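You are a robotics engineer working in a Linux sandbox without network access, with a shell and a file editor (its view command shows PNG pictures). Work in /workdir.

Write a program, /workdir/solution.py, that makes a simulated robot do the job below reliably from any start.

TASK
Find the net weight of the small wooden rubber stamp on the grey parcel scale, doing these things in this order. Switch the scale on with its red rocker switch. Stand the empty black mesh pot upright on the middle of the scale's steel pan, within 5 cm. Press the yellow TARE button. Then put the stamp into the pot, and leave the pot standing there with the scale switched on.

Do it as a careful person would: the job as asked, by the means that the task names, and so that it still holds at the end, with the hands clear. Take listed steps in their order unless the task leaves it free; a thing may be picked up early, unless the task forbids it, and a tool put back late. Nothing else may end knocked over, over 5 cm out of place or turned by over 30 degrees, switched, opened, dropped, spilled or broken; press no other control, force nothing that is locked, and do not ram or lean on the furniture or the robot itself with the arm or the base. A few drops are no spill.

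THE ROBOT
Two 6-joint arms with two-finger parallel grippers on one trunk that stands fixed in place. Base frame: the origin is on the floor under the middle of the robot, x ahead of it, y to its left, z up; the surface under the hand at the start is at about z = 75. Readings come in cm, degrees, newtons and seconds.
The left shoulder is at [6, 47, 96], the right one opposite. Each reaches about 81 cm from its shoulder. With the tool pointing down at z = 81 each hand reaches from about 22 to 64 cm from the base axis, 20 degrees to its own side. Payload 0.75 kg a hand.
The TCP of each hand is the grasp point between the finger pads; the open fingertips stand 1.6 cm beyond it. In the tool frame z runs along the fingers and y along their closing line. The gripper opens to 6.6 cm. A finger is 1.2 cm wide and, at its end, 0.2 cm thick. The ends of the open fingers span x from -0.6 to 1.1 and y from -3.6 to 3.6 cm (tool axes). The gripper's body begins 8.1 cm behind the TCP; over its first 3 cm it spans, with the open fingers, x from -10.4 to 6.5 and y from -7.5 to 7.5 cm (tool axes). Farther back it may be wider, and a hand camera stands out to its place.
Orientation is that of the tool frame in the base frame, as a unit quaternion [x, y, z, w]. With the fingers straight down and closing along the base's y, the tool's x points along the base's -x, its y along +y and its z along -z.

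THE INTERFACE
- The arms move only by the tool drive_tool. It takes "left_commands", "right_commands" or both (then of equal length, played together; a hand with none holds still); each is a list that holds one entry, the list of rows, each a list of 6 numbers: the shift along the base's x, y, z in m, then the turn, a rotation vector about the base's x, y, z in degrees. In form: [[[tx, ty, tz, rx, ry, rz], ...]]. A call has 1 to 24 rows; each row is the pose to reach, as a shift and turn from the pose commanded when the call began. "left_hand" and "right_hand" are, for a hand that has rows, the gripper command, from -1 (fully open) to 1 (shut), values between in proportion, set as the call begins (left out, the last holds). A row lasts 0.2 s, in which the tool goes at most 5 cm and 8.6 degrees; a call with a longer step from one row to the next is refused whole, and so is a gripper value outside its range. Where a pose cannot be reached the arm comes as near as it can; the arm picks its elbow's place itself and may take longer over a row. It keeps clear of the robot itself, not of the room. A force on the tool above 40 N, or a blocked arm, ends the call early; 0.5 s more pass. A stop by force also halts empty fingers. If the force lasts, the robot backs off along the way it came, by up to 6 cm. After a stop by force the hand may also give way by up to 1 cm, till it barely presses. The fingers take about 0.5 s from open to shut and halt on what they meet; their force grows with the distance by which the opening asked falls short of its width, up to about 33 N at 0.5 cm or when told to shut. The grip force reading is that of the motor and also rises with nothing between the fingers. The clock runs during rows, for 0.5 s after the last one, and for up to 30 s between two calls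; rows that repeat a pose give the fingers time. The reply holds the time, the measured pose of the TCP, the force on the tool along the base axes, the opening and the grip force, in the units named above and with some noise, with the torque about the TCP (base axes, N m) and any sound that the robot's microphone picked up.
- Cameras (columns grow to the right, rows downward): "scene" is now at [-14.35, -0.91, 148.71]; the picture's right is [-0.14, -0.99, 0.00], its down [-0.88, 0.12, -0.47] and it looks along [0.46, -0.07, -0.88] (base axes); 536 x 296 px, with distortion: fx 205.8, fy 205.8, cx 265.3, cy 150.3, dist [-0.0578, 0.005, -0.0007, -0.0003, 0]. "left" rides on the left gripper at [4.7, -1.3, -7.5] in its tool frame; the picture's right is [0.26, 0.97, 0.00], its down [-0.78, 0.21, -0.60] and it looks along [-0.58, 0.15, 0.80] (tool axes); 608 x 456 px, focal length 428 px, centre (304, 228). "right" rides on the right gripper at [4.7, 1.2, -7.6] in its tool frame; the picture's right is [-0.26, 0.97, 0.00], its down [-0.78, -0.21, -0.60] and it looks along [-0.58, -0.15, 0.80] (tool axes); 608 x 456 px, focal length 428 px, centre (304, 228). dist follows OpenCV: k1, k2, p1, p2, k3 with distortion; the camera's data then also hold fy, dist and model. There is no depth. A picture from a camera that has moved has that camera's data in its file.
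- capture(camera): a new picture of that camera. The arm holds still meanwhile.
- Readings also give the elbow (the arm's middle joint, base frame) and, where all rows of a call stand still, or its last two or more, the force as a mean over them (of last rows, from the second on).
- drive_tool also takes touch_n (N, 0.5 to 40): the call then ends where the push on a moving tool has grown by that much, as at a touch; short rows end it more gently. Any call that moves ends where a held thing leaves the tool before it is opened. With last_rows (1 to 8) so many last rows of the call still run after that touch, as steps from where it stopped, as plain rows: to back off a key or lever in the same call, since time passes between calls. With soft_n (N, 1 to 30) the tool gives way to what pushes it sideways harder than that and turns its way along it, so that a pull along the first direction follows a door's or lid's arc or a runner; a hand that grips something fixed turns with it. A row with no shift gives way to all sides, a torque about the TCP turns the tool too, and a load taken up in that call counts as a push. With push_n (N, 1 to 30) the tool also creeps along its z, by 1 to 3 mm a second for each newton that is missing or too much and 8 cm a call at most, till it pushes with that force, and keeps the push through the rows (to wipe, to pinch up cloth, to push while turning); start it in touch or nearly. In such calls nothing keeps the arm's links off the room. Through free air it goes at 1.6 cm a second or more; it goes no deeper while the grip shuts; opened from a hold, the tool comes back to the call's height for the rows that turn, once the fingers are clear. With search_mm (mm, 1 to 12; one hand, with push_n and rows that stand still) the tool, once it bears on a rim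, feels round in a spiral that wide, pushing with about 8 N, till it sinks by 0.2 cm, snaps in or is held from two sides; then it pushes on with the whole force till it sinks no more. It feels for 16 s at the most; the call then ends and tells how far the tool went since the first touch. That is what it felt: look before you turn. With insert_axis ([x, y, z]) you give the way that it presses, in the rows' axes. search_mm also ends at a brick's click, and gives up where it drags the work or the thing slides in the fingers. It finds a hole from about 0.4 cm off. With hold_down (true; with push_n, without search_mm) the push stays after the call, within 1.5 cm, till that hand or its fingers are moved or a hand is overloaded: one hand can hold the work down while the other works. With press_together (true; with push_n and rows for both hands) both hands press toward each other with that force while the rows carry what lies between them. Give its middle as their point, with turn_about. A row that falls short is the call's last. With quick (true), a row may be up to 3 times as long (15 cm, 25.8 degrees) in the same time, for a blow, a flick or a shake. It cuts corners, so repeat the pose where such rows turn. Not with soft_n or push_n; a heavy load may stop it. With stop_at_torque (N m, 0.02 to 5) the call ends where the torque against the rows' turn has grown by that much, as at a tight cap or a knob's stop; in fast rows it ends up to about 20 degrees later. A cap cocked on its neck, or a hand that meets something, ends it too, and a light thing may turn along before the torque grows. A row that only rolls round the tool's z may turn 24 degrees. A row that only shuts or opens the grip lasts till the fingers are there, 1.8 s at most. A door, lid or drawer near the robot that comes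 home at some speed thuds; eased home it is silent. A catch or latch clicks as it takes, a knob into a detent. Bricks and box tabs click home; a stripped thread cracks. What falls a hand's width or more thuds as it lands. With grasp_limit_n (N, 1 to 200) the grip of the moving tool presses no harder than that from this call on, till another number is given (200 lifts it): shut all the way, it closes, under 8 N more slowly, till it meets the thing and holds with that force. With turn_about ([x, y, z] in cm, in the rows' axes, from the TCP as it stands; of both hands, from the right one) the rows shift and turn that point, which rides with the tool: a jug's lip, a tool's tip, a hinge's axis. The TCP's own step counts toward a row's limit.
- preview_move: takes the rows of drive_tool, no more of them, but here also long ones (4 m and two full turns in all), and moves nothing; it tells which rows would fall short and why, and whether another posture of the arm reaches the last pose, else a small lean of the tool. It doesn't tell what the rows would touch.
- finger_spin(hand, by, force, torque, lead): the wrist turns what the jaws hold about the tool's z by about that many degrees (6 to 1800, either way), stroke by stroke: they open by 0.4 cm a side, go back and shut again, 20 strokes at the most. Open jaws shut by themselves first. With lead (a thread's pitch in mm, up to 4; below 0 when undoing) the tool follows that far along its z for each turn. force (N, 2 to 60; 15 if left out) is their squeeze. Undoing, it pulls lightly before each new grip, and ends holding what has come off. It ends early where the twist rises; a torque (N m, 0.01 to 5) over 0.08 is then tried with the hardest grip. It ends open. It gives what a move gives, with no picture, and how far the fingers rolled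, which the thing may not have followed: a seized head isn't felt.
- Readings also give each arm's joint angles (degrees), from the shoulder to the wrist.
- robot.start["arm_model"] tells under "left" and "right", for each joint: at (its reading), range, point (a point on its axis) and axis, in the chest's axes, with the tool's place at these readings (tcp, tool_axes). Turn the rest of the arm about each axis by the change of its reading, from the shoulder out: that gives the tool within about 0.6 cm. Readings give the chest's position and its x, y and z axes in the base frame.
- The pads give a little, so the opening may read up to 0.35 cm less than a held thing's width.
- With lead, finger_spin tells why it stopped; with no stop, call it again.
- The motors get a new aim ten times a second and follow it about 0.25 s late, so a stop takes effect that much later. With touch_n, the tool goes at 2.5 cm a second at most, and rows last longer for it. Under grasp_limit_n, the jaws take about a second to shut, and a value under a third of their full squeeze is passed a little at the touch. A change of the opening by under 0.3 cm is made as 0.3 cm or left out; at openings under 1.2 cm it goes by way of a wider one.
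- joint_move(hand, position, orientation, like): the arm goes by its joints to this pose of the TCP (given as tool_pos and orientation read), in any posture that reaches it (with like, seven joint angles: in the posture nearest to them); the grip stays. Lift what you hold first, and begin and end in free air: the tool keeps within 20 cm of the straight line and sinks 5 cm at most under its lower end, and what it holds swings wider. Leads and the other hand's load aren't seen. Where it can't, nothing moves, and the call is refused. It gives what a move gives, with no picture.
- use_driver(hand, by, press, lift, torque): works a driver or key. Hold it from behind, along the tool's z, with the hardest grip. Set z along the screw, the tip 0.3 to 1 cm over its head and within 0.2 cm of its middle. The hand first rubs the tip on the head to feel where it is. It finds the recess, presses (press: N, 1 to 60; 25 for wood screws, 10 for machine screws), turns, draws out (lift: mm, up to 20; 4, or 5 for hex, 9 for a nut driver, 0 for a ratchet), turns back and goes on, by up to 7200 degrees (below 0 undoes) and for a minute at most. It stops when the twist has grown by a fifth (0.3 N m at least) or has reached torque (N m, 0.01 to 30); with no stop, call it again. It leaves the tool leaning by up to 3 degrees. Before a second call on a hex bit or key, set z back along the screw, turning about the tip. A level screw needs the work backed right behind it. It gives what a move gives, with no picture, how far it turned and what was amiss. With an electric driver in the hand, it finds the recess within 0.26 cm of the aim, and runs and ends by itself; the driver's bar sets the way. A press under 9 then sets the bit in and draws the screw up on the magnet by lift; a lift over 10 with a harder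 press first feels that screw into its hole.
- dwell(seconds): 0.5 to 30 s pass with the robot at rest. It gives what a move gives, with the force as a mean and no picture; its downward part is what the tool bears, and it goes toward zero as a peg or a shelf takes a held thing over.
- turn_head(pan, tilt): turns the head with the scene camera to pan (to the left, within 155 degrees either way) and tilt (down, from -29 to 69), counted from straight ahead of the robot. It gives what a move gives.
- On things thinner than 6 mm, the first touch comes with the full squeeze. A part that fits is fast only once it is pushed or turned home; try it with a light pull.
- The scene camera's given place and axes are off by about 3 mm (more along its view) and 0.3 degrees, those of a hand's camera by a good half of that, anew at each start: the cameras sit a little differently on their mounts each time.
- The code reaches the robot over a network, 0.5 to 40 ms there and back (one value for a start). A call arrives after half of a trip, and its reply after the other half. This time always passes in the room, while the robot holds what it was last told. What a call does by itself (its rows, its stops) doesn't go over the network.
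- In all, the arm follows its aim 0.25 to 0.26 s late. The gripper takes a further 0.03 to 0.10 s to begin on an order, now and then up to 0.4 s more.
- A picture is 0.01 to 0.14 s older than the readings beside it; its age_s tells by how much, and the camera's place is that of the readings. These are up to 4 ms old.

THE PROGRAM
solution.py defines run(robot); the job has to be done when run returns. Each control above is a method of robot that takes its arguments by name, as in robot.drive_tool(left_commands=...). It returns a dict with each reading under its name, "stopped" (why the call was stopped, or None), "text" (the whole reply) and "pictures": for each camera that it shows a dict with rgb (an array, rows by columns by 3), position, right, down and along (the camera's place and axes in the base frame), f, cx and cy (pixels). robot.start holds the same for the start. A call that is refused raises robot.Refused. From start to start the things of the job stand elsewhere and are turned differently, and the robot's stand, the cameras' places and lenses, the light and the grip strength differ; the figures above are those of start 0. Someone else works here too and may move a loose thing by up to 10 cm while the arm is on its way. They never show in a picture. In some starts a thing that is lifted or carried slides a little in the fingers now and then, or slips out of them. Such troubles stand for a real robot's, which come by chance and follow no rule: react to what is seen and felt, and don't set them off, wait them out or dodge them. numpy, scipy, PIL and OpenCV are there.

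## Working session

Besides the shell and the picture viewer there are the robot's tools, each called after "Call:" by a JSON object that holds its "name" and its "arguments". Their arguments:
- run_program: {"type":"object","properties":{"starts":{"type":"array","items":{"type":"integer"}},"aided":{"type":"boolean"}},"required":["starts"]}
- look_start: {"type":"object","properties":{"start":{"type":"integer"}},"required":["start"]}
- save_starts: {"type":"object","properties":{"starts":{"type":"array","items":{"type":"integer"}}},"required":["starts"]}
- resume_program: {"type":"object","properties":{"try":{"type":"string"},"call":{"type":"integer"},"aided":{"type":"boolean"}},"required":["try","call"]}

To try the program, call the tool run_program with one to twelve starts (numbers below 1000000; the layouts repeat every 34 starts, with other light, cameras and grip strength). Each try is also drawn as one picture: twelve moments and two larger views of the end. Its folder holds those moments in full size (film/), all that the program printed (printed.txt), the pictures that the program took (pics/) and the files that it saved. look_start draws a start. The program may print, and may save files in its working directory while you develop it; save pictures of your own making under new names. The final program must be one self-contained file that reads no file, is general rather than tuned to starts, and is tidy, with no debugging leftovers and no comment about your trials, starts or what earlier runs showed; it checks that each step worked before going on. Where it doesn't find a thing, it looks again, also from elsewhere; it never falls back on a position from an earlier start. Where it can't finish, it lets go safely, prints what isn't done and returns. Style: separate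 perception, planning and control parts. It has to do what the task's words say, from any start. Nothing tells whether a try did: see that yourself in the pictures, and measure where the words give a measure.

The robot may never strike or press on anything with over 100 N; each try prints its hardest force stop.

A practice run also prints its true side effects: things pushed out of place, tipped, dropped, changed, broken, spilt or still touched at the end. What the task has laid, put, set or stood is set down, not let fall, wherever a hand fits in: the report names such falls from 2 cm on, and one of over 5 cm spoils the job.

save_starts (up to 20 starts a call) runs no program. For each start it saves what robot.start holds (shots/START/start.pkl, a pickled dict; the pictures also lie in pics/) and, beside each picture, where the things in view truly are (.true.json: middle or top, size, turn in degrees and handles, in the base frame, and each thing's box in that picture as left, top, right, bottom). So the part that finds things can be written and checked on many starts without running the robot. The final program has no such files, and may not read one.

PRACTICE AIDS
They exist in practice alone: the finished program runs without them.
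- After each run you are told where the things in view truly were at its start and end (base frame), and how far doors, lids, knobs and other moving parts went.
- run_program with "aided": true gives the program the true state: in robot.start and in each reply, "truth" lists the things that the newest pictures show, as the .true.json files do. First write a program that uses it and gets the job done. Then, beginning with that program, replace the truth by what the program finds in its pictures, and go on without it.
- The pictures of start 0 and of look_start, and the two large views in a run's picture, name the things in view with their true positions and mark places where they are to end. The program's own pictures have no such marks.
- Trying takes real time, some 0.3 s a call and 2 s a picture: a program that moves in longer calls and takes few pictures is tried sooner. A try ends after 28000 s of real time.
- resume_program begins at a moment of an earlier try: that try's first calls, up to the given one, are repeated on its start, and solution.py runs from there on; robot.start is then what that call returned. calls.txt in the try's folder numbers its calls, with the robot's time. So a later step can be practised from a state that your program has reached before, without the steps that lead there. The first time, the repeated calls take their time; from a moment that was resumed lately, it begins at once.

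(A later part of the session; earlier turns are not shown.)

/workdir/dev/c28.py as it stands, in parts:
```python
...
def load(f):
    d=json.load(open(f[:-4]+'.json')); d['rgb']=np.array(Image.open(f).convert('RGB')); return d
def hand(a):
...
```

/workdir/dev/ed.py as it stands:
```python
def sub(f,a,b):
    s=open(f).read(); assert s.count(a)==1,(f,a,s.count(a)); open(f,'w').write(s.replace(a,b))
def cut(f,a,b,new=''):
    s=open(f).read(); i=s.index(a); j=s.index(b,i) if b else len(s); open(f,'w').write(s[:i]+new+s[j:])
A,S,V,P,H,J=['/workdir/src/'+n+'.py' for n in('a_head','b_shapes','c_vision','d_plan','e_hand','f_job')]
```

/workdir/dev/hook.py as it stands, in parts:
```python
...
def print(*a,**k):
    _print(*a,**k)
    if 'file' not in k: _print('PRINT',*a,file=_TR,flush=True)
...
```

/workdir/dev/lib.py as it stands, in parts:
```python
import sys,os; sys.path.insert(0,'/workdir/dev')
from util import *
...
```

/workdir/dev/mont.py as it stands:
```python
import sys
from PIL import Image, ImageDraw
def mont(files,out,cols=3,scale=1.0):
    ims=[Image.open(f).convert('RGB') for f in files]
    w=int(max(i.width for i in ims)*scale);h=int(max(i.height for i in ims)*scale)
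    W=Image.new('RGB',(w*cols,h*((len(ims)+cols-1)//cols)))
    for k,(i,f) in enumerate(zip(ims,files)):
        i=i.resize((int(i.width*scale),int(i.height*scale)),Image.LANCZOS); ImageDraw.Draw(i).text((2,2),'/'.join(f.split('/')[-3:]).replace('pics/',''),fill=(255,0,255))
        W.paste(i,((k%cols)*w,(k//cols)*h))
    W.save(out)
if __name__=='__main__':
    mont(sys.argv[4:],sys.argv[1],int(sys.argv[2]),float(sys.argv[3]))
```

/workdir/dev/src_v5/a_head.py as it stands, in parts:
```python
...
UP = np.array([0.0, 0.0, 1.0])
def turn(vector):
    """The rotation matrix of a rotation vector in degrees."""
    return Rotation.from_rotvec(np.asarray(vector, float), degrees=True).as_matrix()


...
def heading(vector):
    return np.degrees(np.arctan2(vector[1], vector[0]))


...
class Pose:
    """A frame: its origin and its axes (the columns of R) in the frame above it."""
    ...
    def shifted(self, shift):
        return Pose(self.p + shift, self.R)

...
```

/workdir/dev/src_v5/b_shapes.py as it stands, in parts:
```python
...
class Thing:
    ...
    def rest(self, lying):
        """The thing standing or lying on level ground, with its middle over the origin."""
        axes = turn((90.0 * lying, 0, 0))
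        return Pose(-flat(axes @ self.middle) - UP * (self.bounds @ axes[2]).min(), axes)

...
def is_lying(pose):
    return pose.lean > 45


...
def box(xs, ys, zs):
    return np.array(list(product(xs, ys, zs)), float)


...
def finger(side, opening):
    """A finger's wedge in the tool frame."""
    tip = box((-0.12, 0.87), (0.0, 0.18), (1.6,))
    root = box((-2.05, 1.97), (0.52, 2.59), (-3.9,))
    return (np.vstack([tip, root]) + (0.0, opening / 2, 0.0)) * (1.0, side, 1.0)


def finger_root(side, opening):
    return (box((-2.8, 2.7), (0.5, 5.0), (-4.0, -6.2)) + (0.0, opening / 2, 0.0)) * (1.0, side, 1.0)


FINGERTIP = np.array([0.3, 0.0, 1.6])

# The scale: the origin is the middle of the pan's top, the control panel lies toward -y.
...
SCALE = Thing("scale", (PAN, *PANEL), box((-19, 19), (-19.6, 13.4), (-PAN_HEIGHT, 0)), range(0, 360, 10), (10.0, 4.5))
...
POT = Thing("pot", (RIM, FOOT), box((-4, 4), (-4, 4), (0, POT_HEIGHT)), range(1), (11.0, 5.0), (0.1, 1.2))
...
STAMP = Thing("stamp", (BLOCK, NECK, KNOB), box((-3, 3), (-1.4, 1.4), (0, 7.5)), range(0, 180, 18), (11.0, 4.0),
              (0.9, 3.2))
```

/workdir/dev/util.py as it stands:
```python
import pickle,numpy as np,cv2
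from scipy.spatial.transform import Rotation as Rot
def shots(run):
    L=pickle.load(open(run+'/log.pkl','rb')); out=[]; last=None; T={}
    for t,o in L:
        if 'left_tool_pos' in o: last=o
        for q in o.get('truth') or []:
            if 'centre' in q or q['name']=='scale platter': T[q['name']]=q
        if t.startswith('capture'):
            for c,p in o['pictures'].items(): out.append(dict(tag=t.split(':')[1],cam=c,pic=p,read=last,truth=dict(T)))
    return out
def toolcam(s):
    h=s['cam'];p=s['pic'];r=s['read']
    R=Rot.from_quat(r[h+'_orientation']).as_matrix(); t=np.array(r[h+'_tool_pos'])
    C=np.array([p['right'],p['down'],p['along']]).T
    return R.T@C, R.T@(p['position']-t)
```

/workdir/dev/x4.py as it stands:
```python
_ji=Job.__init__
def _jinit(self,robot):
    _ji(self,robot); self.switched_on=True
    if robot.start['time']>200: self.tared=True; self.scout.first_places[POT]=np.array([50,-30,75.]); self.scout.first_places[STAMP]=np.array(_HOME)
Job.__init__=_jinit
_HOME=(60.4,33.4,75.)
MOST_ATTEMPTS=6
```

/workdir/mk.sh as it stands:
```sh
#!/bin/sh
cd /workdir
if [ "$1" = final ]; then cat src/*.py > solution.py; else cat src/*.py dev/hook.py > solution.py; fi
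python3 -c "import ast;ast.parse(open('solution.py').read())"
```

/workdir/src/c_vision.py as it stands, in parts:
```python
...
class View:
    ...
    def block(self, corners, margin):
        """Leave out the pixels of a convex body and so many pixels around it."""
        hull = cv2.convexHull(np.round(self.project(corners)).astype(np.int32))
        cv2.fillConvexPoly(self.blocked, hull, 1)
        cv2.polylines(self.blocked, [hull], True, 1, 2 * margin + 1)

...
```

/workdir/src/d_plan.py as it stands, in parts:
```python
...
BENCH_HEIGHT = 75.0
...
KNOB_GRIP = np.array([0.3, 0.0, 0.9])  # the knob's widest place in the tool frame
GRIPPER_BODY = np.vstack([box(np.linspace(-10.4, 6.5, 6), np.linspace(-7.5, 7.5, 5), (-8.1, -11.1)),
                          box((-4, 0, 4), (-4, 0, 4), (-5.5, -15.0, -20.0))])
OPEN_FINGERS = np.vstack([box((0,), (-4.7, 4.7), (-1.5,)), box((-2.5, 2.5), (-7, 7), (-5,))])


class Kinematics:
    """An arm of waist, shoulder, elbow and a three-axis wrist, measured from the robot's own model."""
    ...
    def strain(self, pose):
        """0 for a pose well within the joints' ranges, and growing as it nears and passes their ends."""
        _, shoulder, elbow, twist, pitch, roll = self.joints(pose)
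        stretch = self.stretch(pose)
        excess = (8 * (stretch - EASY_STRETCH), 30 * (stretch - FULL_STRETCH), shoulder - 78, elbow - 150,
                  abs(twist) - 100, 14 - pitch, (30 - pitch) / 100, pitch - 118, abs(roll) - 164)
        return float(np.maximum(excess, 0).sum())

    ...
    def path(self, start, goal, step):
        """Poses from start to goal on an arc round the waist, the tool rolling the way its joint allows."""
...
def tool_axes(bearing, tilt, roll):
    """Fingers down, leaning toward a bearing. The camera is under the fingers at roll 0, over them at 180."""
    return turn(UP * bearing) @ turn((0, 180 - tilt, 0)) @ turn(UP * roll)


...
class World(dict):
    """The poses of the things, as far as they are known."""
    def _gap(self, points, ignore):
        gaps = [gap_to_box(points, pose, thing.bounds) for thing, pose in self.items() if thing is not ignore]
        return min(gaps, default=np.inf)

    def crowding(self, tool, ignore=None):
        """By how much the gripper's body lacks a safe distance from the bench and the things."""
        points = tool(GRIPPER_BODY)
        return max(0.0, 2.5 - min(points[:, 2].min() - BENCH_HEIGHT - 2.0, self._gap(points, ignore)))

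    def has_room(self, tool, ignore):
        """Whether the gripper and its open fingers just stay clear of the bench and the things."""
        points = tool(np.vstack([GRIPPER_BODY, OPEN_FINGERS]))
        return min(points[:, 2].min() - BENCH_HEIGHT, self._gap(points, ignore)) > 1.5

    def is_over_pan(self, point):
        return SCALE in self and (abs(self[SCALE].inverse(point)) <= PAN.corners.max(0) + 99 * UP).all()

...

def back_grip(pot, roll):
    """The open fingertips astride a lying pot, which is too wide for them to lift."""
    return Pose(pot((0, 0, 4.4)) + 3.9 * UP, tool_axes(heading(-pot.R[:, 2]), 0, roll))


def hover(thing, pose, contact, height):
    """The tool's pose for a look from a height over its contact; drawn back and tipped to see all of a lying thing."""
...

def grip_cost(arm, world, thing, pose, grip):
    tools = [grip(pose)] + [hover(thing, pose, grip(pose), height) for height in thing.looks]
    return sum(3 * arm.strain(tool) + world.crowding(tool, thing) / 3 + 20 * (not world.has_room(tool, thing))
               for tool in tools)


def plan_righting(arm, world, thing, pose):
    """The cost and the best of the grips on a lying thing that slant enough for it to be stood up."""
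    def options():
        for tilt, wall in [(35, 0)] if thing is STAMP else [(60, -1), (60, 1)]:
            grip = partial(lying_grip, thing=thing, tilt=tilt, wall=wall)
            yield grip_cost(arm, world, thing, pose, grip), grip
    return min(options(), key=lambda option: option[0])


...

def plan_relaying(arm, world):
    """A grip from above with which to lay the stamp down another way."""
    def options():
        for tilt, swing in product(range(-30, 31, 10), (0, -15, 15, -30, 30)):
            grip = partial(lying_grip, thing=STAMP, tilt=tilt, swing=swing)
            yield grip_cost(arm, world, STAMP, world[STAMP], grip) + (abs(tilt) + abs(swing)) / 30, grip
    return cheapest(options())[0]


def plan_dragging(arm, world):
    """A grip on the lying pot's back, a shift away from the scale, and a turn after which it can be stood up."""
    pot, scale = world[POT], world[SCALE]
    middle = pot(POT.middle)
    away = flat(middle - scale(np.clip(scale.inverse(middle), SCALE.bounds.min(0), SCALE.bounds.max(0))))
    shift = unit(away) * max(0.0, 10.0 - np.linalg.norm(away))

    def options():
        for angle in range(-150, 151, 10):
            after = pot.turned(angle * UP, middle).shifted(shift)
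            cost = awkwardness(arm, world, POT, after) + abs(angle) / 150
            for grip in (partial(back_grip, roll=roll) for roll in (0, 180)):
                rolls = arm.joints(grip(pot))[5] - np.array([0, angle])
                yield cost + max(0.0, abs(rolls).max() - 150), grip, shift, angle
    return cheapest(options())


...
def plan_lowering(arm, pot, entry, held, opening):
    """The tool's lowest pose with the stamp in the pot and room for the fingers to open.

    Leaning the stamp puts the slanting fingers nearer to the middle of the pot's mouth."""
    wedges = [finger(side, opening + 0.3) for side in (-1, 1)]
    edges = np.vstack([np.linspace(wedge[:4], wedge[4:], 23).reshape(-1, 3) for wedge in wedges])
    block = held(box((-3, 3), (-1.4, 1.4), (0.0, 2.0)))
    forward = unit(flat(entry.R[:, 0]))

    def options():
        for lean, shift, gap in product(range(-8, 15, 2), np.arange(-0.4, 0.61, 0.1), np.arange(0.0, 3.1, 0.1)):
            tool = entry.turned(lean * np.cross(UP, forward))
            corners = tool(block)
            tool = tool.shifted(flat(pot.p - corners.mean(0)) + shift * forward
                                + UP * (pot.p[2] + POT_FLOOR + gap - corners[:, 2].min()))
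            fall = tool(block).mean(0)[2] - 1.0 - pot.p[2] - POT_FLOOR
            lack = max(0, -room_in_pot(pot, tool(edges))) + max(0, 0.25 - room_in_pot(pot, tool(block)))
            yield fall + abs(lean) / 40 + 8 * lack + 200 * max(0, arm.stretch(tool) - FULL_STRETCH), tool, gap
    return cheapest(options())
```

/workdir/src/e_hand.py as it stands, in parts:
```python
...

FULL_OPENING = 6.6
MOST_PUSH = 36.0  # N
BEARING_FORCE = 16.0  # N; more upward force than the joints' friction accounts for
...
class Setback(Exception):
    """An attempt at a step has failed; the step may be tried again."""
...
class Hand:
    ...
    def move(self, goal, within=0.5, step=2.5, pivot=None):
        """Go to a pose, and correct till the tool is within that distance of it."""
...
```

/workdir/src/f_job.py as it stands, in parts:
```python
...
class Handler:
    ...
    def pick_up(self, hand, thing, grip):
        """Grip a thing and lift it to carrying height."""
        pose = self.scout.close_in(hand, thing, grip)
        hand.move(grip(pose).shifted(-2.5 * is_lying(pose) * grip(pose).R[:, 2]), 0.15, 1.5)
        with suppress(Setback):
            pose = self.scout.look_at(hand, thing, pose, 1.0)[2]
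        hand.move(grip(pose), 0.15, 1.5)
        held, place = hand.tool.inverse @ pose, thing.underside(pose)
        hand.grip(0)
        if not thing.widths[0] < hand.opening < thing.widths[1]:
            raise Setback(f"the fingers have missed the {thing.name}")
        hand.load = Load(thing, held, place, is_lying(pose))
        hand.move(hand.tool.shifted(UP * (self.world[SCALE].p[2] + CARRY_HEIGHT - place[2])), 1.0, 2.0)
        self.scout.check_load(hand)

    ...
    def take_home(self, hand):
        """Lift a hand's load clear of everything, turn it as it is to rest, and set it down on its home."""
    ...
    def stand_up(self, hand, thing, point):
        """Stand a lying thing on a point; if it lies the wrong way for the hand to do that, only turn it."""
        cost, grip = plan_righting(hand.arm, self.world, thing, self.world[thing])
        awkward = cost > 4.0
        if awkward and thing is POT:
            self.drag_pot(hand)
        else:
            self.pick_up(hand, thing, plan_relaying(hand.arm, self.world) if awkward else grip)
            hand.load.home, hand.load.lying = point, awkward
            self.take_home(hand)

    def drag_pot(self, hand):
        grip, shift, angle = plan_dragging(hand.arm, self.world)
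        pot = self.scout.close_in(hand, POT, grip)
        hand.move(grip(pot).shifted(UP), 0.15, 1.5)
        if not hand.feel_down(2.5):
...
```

```bash
cd /workdir && python3 dev/mont.py m0.png 3 0.9 $(ls runs/029_start41/fit*.jpg | tail -6)
```

```text
(no output)
```

View /workdir/m0.png

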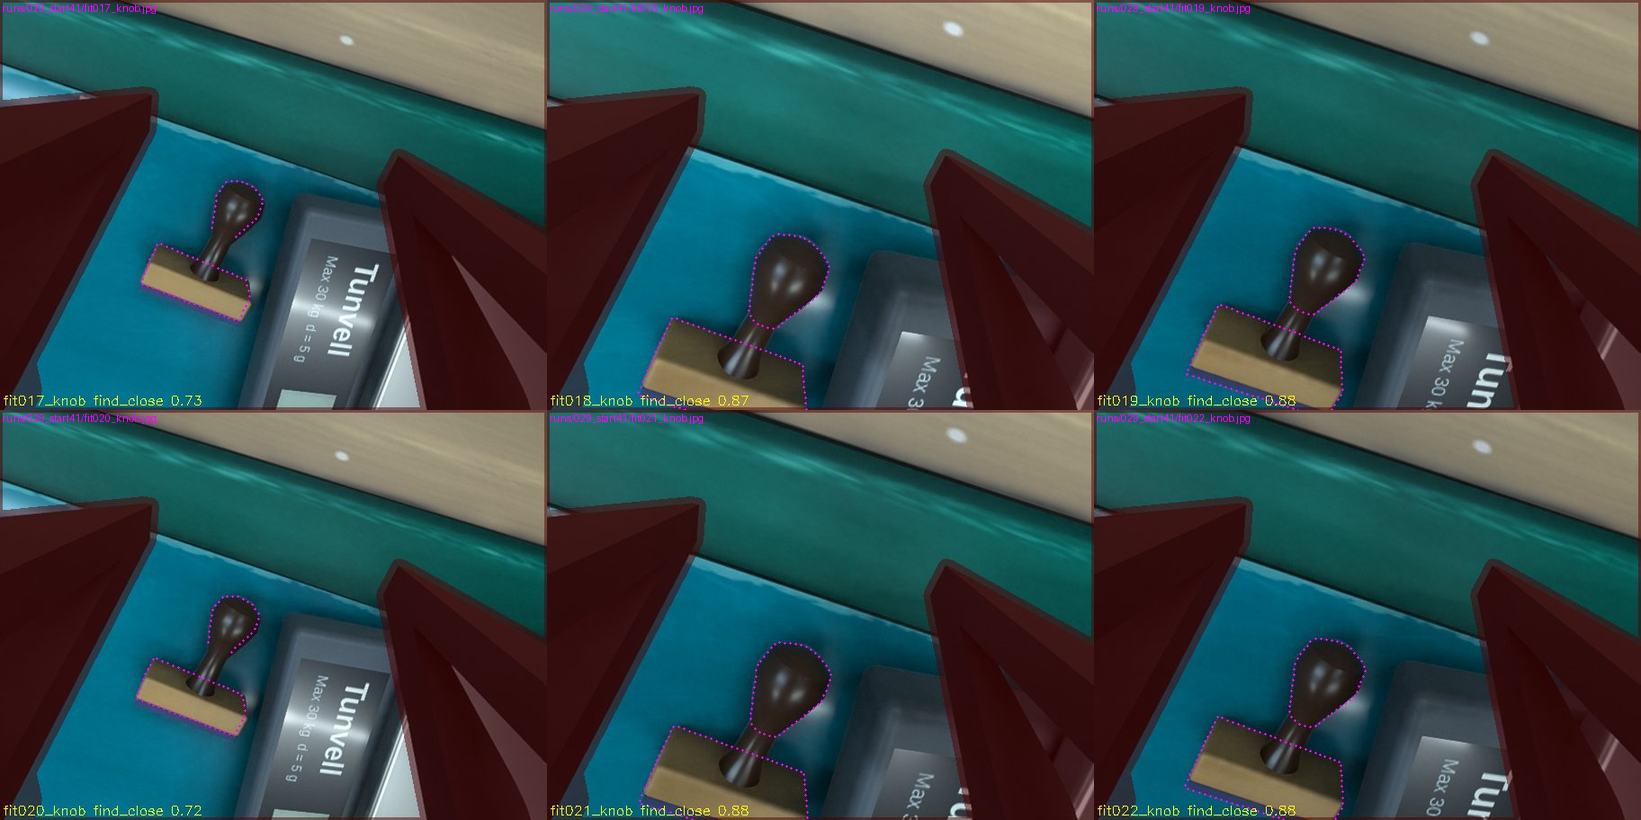

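```bash
cd /workdir && cat > /tmp/e4.py <<'EOF'
import sys; sys.path.insert(0,'/workdir/dev')
from ed import *
sub(S,'''FINGERTIP = np.array([0.3, 0.0, 1.6])
''','''def finger_edges(opening):
    """Points along the edges of both fingers' wedges."""
    wedges = [finger(side, opening) for side in (-1, 1)]
    return np.vstack([np.linspace(wedge[:4], wedge[4:], 23).reshape(-1, 3) for wedge in wedges])


FINGERTIP = np.array([0.3, 0.0, 1.6])
FULL_OPENING, NARROW_OPENING = 6.6, 3.8
''')
sub(H,"FULL_OPENING = 6.6\n","")
sub(P,'''OPEN_FINGERS = np.vstack([box((0,), (-4.7, 4.7), (-1.5,)), box((-2.5, 2.5), (-7, 7), (-5,))])
''','''NO_ROOM = 1000.0  # the cost of a pose in which the gripper would touch something
''')
cut(P,'    def has_room(','    def is_over_pan','''    def has_room(self, tool, opening, ignore):
        """Whether the gripper and its fingers just stay clear of the bench and the things."""
        body = tool(np.vstack([GRIPPER_BODY, finger_root(-1, opening), finger_root(1, opening)]))
        clearance = min(body[:, 2].min() - BENCH_HEIGHT, self._gap(body, ignore))
        return clearance > 1.0 and self._gap(tool(finger_edges(opening)), ignore) > 0.6

''')
sub(P,'''def back_grip(pot, roll):''','''def block_grip(stamp, end, tilt, swing):
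    """The tool's pose at one end of a lying stamp's block."""
    axes = tool_axes(heading(-stamp.R[:, 2]) + swing, tilt, 0)
    return Pose(stamp((1.9 * end, 0, 0.95)) - axes @ KNOB_GRIP, axes)


def back_grip(pot, roll):''')
cut(P,'def grip_cost(','def plan_righting','''def grip_cost(arm, world, thing, pose, grip):
    """The cost of looking at a lying thing with open fingers and coming down on it with narrowed ones."""
    stops = [(hover(thing, pose, grip(pose), height), FULL_OPENING) for height in thing.looks]
    cost = 0.0
    for tool, opening in stops + [(grip(pose), NARROW_OPENING)]:
        cost += min(3 * arm.strain(tool), 100.0) + world.crowding(tool, thing) / 3
        cost += NO_ROOM * (not world.has_room(tool, opening, thing))
    return cost


''')
cut(P,'def plan_relaying(','def plan_dragging','''def plan_relaying(arm, world):
    """The cost and the best of the grips from above with which to lay the stamp down another way."""
    def options():
        for tilt in range(-30, 31, 10):
            grips = [(abs(swing), partial(lying_grip, thing=STAMP, tilt=tilt, swing=swing))
                     for swing in range(-30, 31, 15)]
            grips += [(60, partial(block_grip, end=end, tilt=tilt, swing=swing))
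                      for end, swing in product((-1, 1), (-90, 90))]
            for skew, grip in grips:
                yield grip_cost(arm, world, STAMP, world[STAMP], grip) + (abs(tilt) + skew) / 30, grip
    return min(options(), key=lambda option: option[0])


''')
sub(P,'''    wedges = [finger(side, opening + 0.3) for side in (-1, 1)]
    edges = np.vstack([np.linspace(wedge[:4], wedge[4:], 23).reshape(-1, 3) for wedge in wedges])
''','''    edges = finger_edges(opening + 0.3)
''')
sub(J,'''        hand.move(grip(pose).shifted(-2.5 * is_lying(pose) * grip(pose).R[:, 2]), 0.15, 1.5)
        with''','''        if is_lying(pose):
            hand.grip(NARROW_OPENING)
        hand.move(grip(pose).shifted(-2.5 * is_lying(pose) * grip(pose).R[:, 2]), 0.15, 1.5)
        with''')
sub(J,'''            self.drag_pot(hand)
        else:
            self.pick_up(hand, thing, plan_relaying(hand.arm, self.world) if awkward else grip)
            hand.load.home, hand.load.lying = point, awkward
            self.take_home(hand)
''','''            self.drag_pot(hand)
            return
        if awkward:
            cost, grip = plan_relaying(hand.arm, self.world)
        if cost >= NO_ROOM:
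            raise Setback(f"the fingers have no room at the {thing.name}")
        self.pick_up(hand, thing, grip)
        hand.load.home, hand.load.lying = point, awkward
        self.take_home(hand)
''')
EOF
python3 /tmp/e4.py && cat > dev/c30.py <<'EOF'
from lib import *
import time
st=pickle.load(open('/workdir/shots/0/start.pkl','rb'))
chest=Pose(np.array(st['chest position']),np.array(st['chest axes']).T); arm=Kinematics(st['arm_model']['left'],chest)
w=World(); w[SCALE]=Pose(np.array([44.2,-3.9,80.8]),turn(UP*-174)); w[POT]=Pose(np.array([42.8,-2.1,80.8]),np.eye(3))
for name,pt in (('by panel',(55.5,20.6,75)),('by panel 2',(42,19.6,75)),('free',(45,35,75)),('on pan',(47,6,80.8)),('by pot',(44,6,80.8))):
    out=[]
    for yaw in range(21,381,30):
        w[STAMP]=Pose(np.array(pt,float),turn(UP*yaw))@STAMP.rest(True)
        c,g=plan_righting(arm,w,STAMP,w[STAMP])
        if c<=4: out.append('R%.0f'%c); continue
        c,g=plan_relaying(arm,w); out.append('%s%.0f'%('B' if g.func is block_grip else 'K',c))
    print(name,*out)
EOF
cd dev && python3 c30.py; grep -n 'capture\|' ../runs/029_start41/calls.txt | sed -n '186,190p'; wc -l ../runs/029_start41/calls.txt
```

```text
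by panel B50 B3 B2 B2 K2 R0 R0 K1 K2 B2 B2 B3
by panel 2 B3 B2 B2 K2 R0 R0 R0 K1 B2 B2 B2 B3
free R0 K0 K0 R0 R0 R0 R0 K0 K0 R0 R0 R0
on pan B26 B4 B3 K20 K4 K1 K1 K2 B9 B3 B1003 B1003
by pot B1004 B3 B3 B1003 K2 K1 K1 K2 B4 B3 B1003 B1003
186:186 372.0 s drive_tool
187:187 373.8 s drive_tool
188:188 376.7 s drive_tool
189:189 376.8 s capture
190:190 381.3 s drive_tool
243 ../runs/029_start41/calls.txt
```

```bash
cd /workdir && ./mk.sh; sed 's/_HOME=(60.4,33.4,75.)/_HOME=(53.2,29.4,75.)/' dev/x4.py >> solution.py; awk 'length>120{print FILENAME": "FNR}' src/*.py
```

```text
(no output)
```

Call:
{"name": "resume_program", "arguments": {"try": "029_start41", "call": 188, "aided": true}}

```text
start 41: the program ran to its end; ended at 459 s after 58 calls; force stops 0; side effects: none; picture: runs/030_start41/film.png
truly, at the start (base frame, cm): scale switch middle [29.9, 11.1, 79.5], turned to -8.0 degrees (shut -8.0, open 8.0); pen pot middle [57.2, -31.2, 79.9], turned -174.0 degrees; scale platter top [44.2, -3.9, 80.8], turned -174.0 degrees; tare button middle [36.3, 11.8, 79.5], slid to -0.0 (shut 0.0, open 0.3); rubber stamp middle [53.2, 29.4, 78.7], turned 112.0 degrees; parcel scale middle [43.9, -0.9, 77.9], turned -174.0 degrees
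truly, at the end (base frame, cm): scale switch middle [29.8, 11.1, 79.5], turned to 8.0 degrees (shut -8.0, open 8.0); pen pot middle [42.8, -1.7, 85.7], turned -8.0 degrees; scale platter top [44.2, -3.9, 80.8], turned -174.0 degrees; tare button middle [36.3, 11.8, 79.5], slid to -0.0 (shut 0.0, open 0.3); rubber stamp middle [42.8, -1.8, 84.9], turned 56.0 degrees; marker pen middle [45.0, 50.0, 75.9], turned -90.0 degrees
truly, parts that move: scale switch turns from -8 (shut) to 8 (open) degrees: -8 at the start, -8 to 8 on the way, 8 at the end; tare button slides from 0 (shut) to 3 (open) mm: -0 at the start, -0 to 3 on the way, -0 at the end; pressure roller turns from 0 (shut) to 360 (open) degrees: 0 at the start, 0 to 0 on the way, 0 at the end; tape hub turns from 0 (shut) to 360 (open) degrees: 0 at the start, 0 to 0 on the way, 0 at the end
The stamp's net weight is 35 g.
```

```bash
cd /workdir && d=$(ls -d runs/*_start41 | tail -1); echo $d; grep -v '   scene' $d/trace.txt | cut -c1-170 | grep  'LOCATED stamp\|STAND_UP\|SETBACK\|g=\|HELD\|LCD\|knob' | head -60
```

```text
runs/030_start41
 #1 t=380.9 l n=5 d=[0. 0. 0.] g=-1.00 -> [17.81, 31.94, 108.05] F [7.9, -6.8, 4.9] op 6.59 0.1 e110 
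LOCATED stamp [36.52  6.85 80.77] lean 0 yaw 57 true [36.4, 6.4, 84.5] 0 68.0
fit001_knob find_close #10 score 0.91 block 1.00/1.00 knob 0.83/1.00 p [36.42  7.1  81.  ] lean 1.4 true [36.4, 6.4, 84.5] tilt 0
fit002_knob find_close #13 score 0.93 block 0.98/1.00 knob 0.88/1.00 p [36.37  6.59 80.8 ] lean 0.2 true [36.4, 6.4, 84.5] tilt 0
fit003_knob find_close #15 score 0.73 block 0.62/1.00 knob 0.85/1.00 p [36.31  6.66 80.98] lean 1.4 true [36.4, 6.4, 84.5] tilt 0
 #18 t=408.5 l n=3 d=[0. 0. 0.] g=1.00 -> [36.12, 7.13, 87.88] F [-4.5, 4.7, 3.6] op 2.6 32.4 e90 
fit004_knob find_held #20 score 0.88 block 0.97/0.46 knob 0.78/0.63 p [36.55  6.69 82.71] lean 0.9 true [36.5, 6.5, 86.3] tilt 1
   HELD [-2.48 -0.03  6.42] moved [ 0.04 -0.04  0.02] turned [-0.61 -0.43  0.28]
fit005_knob find_held #24 score 0.77 block 0.91/0.48 knob 0.63/0.65 p [40.66  1.24 92.68] lean 1.3 true [40.4, 1.2, 96.5] tilt 1
   HELD [-2.54 -0.01  6.68] moved [-0.06  0.03  0.26] turned [ 0.47  0.69 -0.04]
fit007_knob find_held #30 score 0.77 block 0.76/0.55 knob 0.77/0.69 p [42.58 -1.74 91.35] lean 0.8 true [42.6, -1.9, 95.3] tilt 1
   HELD [-2.56  0.03  6.75] moved [-0.02  0.03  0.07] turned [0.88 0.75 0.25]
fit009_knob find_held #34 score 0.77 block 0.76/0.55 knob 0.78/0.70 p [42.81 -1.81 91.7 ] lean 0.4 true [42.8, -2.0, 95.7] tilt 1
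   HELD [-2.59  0.01  6.79] moved [-0.04 -0.01  0.04] turned [-0.06 -0.03 -0.22]
fit012_knob find_held #38 score 0.79 block 0.78/0.53 knob 0.80/0.70 p [42.84 -1.73 88.81] lean 0.2 true [42.9, -1.9, 92.8] tilt 1
   HELD [-2.6   0.02  6.8 ] moved [-0.01  0.01  0.01] turned [ 0.1  -0.12  0.18]
 #48 t=443.6 l n=3 d=[0. 0. 0.] g=0.04 -> [42.99, -2.21, 89.09] F [6.5, -8.7, 2.9] op 3.17 0.0 e39 
 #50 t=448.7 l n=3 d=[0. 0. 0.] g=-1.00 -> [43.03, -0.97, 97.79] F [3.0, -2.2, 1.8] op 6.59 0.1 e42 
LCD '35' shown 1.00
```

```bash
cd /workdir && ls && cat mk.sh && wc -l src/*.py dev/hook.py dev/x4.py && cat dev/x4.py
```

```text
chk.py
dev
m0.png
m1.png
m2.png
m3.png
mk.sh
pics
runs
shots
solution.py
src
start0
summ.py
#!/bin/sh
cd /workdir
if [ "$1" = final ]; then cat src/*.py > solution.py; else cat src/*.py dev/hook.py > solution.py; fi
python3 -c "import ast;ast.parse(open('solution.py').read())"
   84 src/a_head.py
  138 src/b_shapes.py
  358 src/c_vision.py
  376 src/d_plan.py
  248 src/e_hand.py
  388 src/f_job.py
  123 dev/hook.py
    7 dev/x4.py
 1722 total
_ji=Job.__init__
def _jinit(self,robot):
    _ji(self,robot); self.switched_on=True
    if robot.start['time']>200: self.tared=True; self.scout.first_places[POT]=np.array([50,-30,75.]); self.scout.first_places[STAMP]=np.array(_HOME)
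Job.__init__=_jinit
_HOME=(60.4,33.4,75.)
MOST_ATTEMPTS=6
```

```bash
cd /workdir && cat src/a_head.py src/b_shapes.py
```

```text
"""Weigh a rubber stamp in a tared pot on a parcel scale.

Lengths are in cm and angles in degrees unless a name says otherwise. The file has four parts:
the shapes of the things, perception, planning and control.
"""
from contextlib import suppress
from dataclasses import dataclass
from functools import partial
from itertools import product

import cv2
import numpy as np
from scipy.spatial.transform import Rotation

UP = np.array([0.0, 0.0, 1.0])


def turn(vector):
    """The rotation matrix of a rotation vector in degrees."""
    return Rotation.from_rotvec(np.asarray(vector, float), degrees=True).as_matrix()


def turn_vector(matrix):
    return Rotation.from_matrix(matrix).as_rotvec(degrees=True)


def unit(vector):
    return vector / (np.linalg.norm(vector, axis=-1, keepdims=True) + 1e-12)


def flat(vector):
    return np.asarray(vector, float) * (1.0, 1.0, 0.0)


def heading(vector):
    return np.degrees(np.arctan2(vector[1], vector[0]))


def angle_between(a, b):
    return np.degrees(np.arccos(np.clip(unit(a) @ unit(b), -1.0, 1.0)))


def turn_onto(a, b):
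    """The shortest turn, as a rotation vector, that takes one direction to another."""
    return unit(np.cross(a, b)) * angle_between(a, b)


def wrapped(angle):
    return (angle + 180.0) % 360.0 - 180.0


@dataclass(frozen=True)
class Pose:
    """A frame: its origin and its axes (the columns of R) in the frame above it."""
    p: np.ndarray
    R: np.ndarray

    def __call__(self, points):
        return np.asarray(points, float) @ self.R.T + self.p

    def __matmul__(self, other):
        return Pose(self(other.p), self.R @ other.R)

    @property
    def inverse(self):
        return Pose(-self.p @ self.R, self.R.T)

    @property
    def lean(self):
        return angle_between(self.R[:, 2], UP)

    def step_to(self, other):
        """The shift and the turn, as six numbers, that take this pose to another."""
        return np.concatenate([other.p - self.p, turn_vector(other.R @ self.R.T)])

    def shifted(self, shift):
        return Pose(self.p + shift, self.R)

    def turned(self, vector, about=None):
        about = self.p if about is None else about
        R = turn(vector)
        return Pose(about + R @ (self.p - about), R @ self.R)


# ---------------------------------------------------------------------------------------------
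# Shapes: each thing is a few convex parts in its own frame
# ---------------------------------------------------------------------------------------------

# Mixes of red, green, blue and colourfulness in which a part is brighter than what lies around it.
CHANNELS = {
    "light": (0.33, 0.34, 0.33, 0.0),
    "black": (-0.2, -0.2, -0.2, -0.7),
    "dark": (0.0, -0.5, -0.5, 0.0),
    "steel": (0.8, 0.0, 0.2, 0.0),
    "red": (1.0, -0.5, -0.5, 0.0),
    "yellow": (0.5, 0.5, -1.0, 0.0),
    "wood": (0.7, 0.0, -0.7, 0.0),
}


@dataclass(frozen=True)
class Part:
    name: str
    corners: np.ndarray
    channel: str = None  # None: the part only hides others
    weight: float = 1.0
    solid: bool = True


@dataclass(frozen=True, eq=False)
class Thing:
    name: str
    shape: tuple
    bounds: np.ndarray
    yaws: range  # the turns about the vertical in which it looks different
    looks: tuple  # the heights over its contact from which a hand looks at it
    widths: tuple = None  # the least and the greatest opening of fingers that hold it

    @property
    def middle(self):
        return self.bounds.mean(0)

    def rest(self, lying):
        """The thing standing or lying on level ground, with its middle over the origin."""
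        axes = turn((90.0 * lying, 0, 0))
        return Pose(-flat(axes @ self.middle) - UP * (self.bounds @ axes[2]).min(), axes)

    def postures(self, point, lying=False):
        """The thing in its different turns, at rest on a point."""
        yaws = range(0, 360, 12) if lying else self.yaws
        return [Pose(point, turn(UP * yaw)) @ self.rest(lying) for yaw in yaws]

    def underside(self, pose):
        """The point on which the thing rests in a pose."""
        return pose(self.rest(is_lying(pose)).inverse.p)

    def levelling(self, pose):
        """The turn that brings the thing from a tilted pose to rest."""
        return turn_onto(pose.R @ self.rest(is_lying(pose)).R[2], UP)


def is_lying(pose):
    return pose.lean > 45


def focus(shape):
    """The middle of a shape's main parts."""
    return np.mean([part.corners.mean(0) for part in shape if part.weight == 1.0] or [np.zeros(3)], axis=0)


def box(xs, ys, zs):
    return np.array(list(product(xs, ys, zs)), float)


def lathe(*profile, sides=36):
    """The corners of a round body, from its (radius, height) profile."""
    angles = np.arange(sides) * 2 * np.pi / sides
    return np.array([(r * np.cos(a), r * np.sin(a), z) for r, z in profile for a in angles])


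def finger(side, opening):
    """A finger's wedge in the tool frame."""
    tip = box((-0.12, 0.87), (0.0, 0.18), (1.6,))
    root = box((-2.05, 1.97), (0.52, 2.59), (-3.9,))
    return (np.vstack([tip, root]) + (0.0, opening / 2, 0.0)) * (1.0, side, 1.0)


def finger_root(side, opening):
    return (box((-2.8, 2.7), (0.5, 5.0), (-4.0, -6.2)) + (0.0, opening / 2, 0.0)) * (1.0, side, 1.0)


def finger_edges(opening):
    """Points along the edges of both fingers' wedges."""
    wedges = [finger(side, opening) for side in (-1, 1)]
    return np.vstack([np.linspace(wedge[:4], wedge[4:], 23).reshape(-1, 3) for wedge in wedges])


FINGERTIP = np.array([0.3, 0.0, 1.6])
FULL_OPENING, NARROW_OPENING = 6.6, 3.8

# The scale: the origin is the middle of the pan's top, the control panel lies toward -y.
PAN_HEIGHT = 5.8
ROCKER = np.array([12.7, -16.35, -0.85])
ROCKER_ON = ROCKER + (1.1, 0.0, 0.15)
TARE = np.array([6.25, -16.35, -1.0])
DISPLAY = box((-7.47, 2.55), (-17.97, -14.74), (-1.46,))
PAN = Part("pan", box((-18.8, 18.8), (-13.3, 13.3), (0.0,)), "steel", 0.3)
PANEL = (Part("rocker", ROCKER + box((-1.38, 1.38), (-0.78, 0.78), (0.0, -0.35)), "red"),
         Part("tare", TARE + box((-1.4, 1.4), (-1.0, 1.0), (0.0, -0.15)), "yellow"),
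         Part("display", DISPLAY, "light"))
SCALE = Thing("scale", (PAN, *PANEL), box((-19, 19), (-19.6, 13.4), (-PAN_HEIGHT, 0)), range(0, 360, 10), (10.0, 4.5))

# The display's bold type: each glyph is one stroke, in half millimetres from the top left of its cell.
DIGIT_WIDTH = 31.6
GLYPHS = {
    "0": "16,7 10,10 7,16 6,24 7,33 10,39 16,41 22,39 25,33 25,24 25,16 22,10 16,7",
    "1": "7,14 17,8 17,41 7,41 27,41",
    "2": "6,15 9,9 16,7 22,9 25,15 21,22 10,32 6,41 26,41",
    "3": "6,14 9,9 16,7 22,9 24,15 21,21 14,24 22,26 26,33 23,39 16,41 9,39 6,34",
    "4": "22,41 22,8 20,8 4,33 28,33",
    "5": "25,8 9,8 7,24 12,22 18,21 24,24 26,31 23,39 16,41 9,39 6,35",
    "6": "24,12 21,8 16,7 10,10 6,18 6,27 8,37 16,41 23,39 25,31 23,24 17,21 10,24 7,29",
    "7": "6,8 25,8 18,21 14,31 13,41",
    "8": "16,23 9,21 7,15 9,9 16,7 22,9 24,15 22,21 16,23 8,26 6,33 9,39 16,41 23,39 26,33 23,26 16,23",
    "9": "7,36 10,40 15,41 22,38 25,30 26,21 23,11 16,7 8,10 6,18 8,25 14,28 21,25 25,20",
    "-": "17,32 27,32",
    "g": "26,33 22,39 15,40 9,37 6,29 9,20 15,17 22,19 27,25 27,17 27,46 24,51 17,53 11,52 9,49",
}

# The pot and the stamp: the origin is the middle of the foot.
POT_HEIGHT, POT_RADIUS, POT_INSIDE, POT_FLOOR = 9.8, 4.0, 3.75, 0.4
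RIM = Part("rim", lathe((POT_RADIUS, POT_HEIGHT), (POT_RADIUS, 9.3)), "black", solid=False)
FOOT = Part("foot", lathe((3.88, 0.0), (3.88, 1.05)), "dark", 0.7)
POT = Thing("pot", (RIM, FOOT), box((-4, 4), (-4, 4), (0, POT_HEIGHT)), range(1), (11.0, 5.0), (0.1, 1.2))

KNOB_HEIGHT = 6.2
BLOCK = Part("block", box((-2.9, 2.9), (-1.25, 1.25), (0.4, 1.9)), "wood")
NECK = Part("neck", lathe((0.8, 1.9), (0.6, 4.25), sides=12))
KNOB = Part("knob", lathe((0.63, 4.25), (1.3, KNOB_HEIGHT), (1.16, 7.1), (0.55, 7.45), sides=24), "dark")
STAMP = Thing("stamp", (BLOCK, NECK, KNOB), box((-3, 3), (-1.4, 1.4), (0, 7.5)), range(0, 180, 18), (11.0, 4.0),
              (0.9, 3.2))
```

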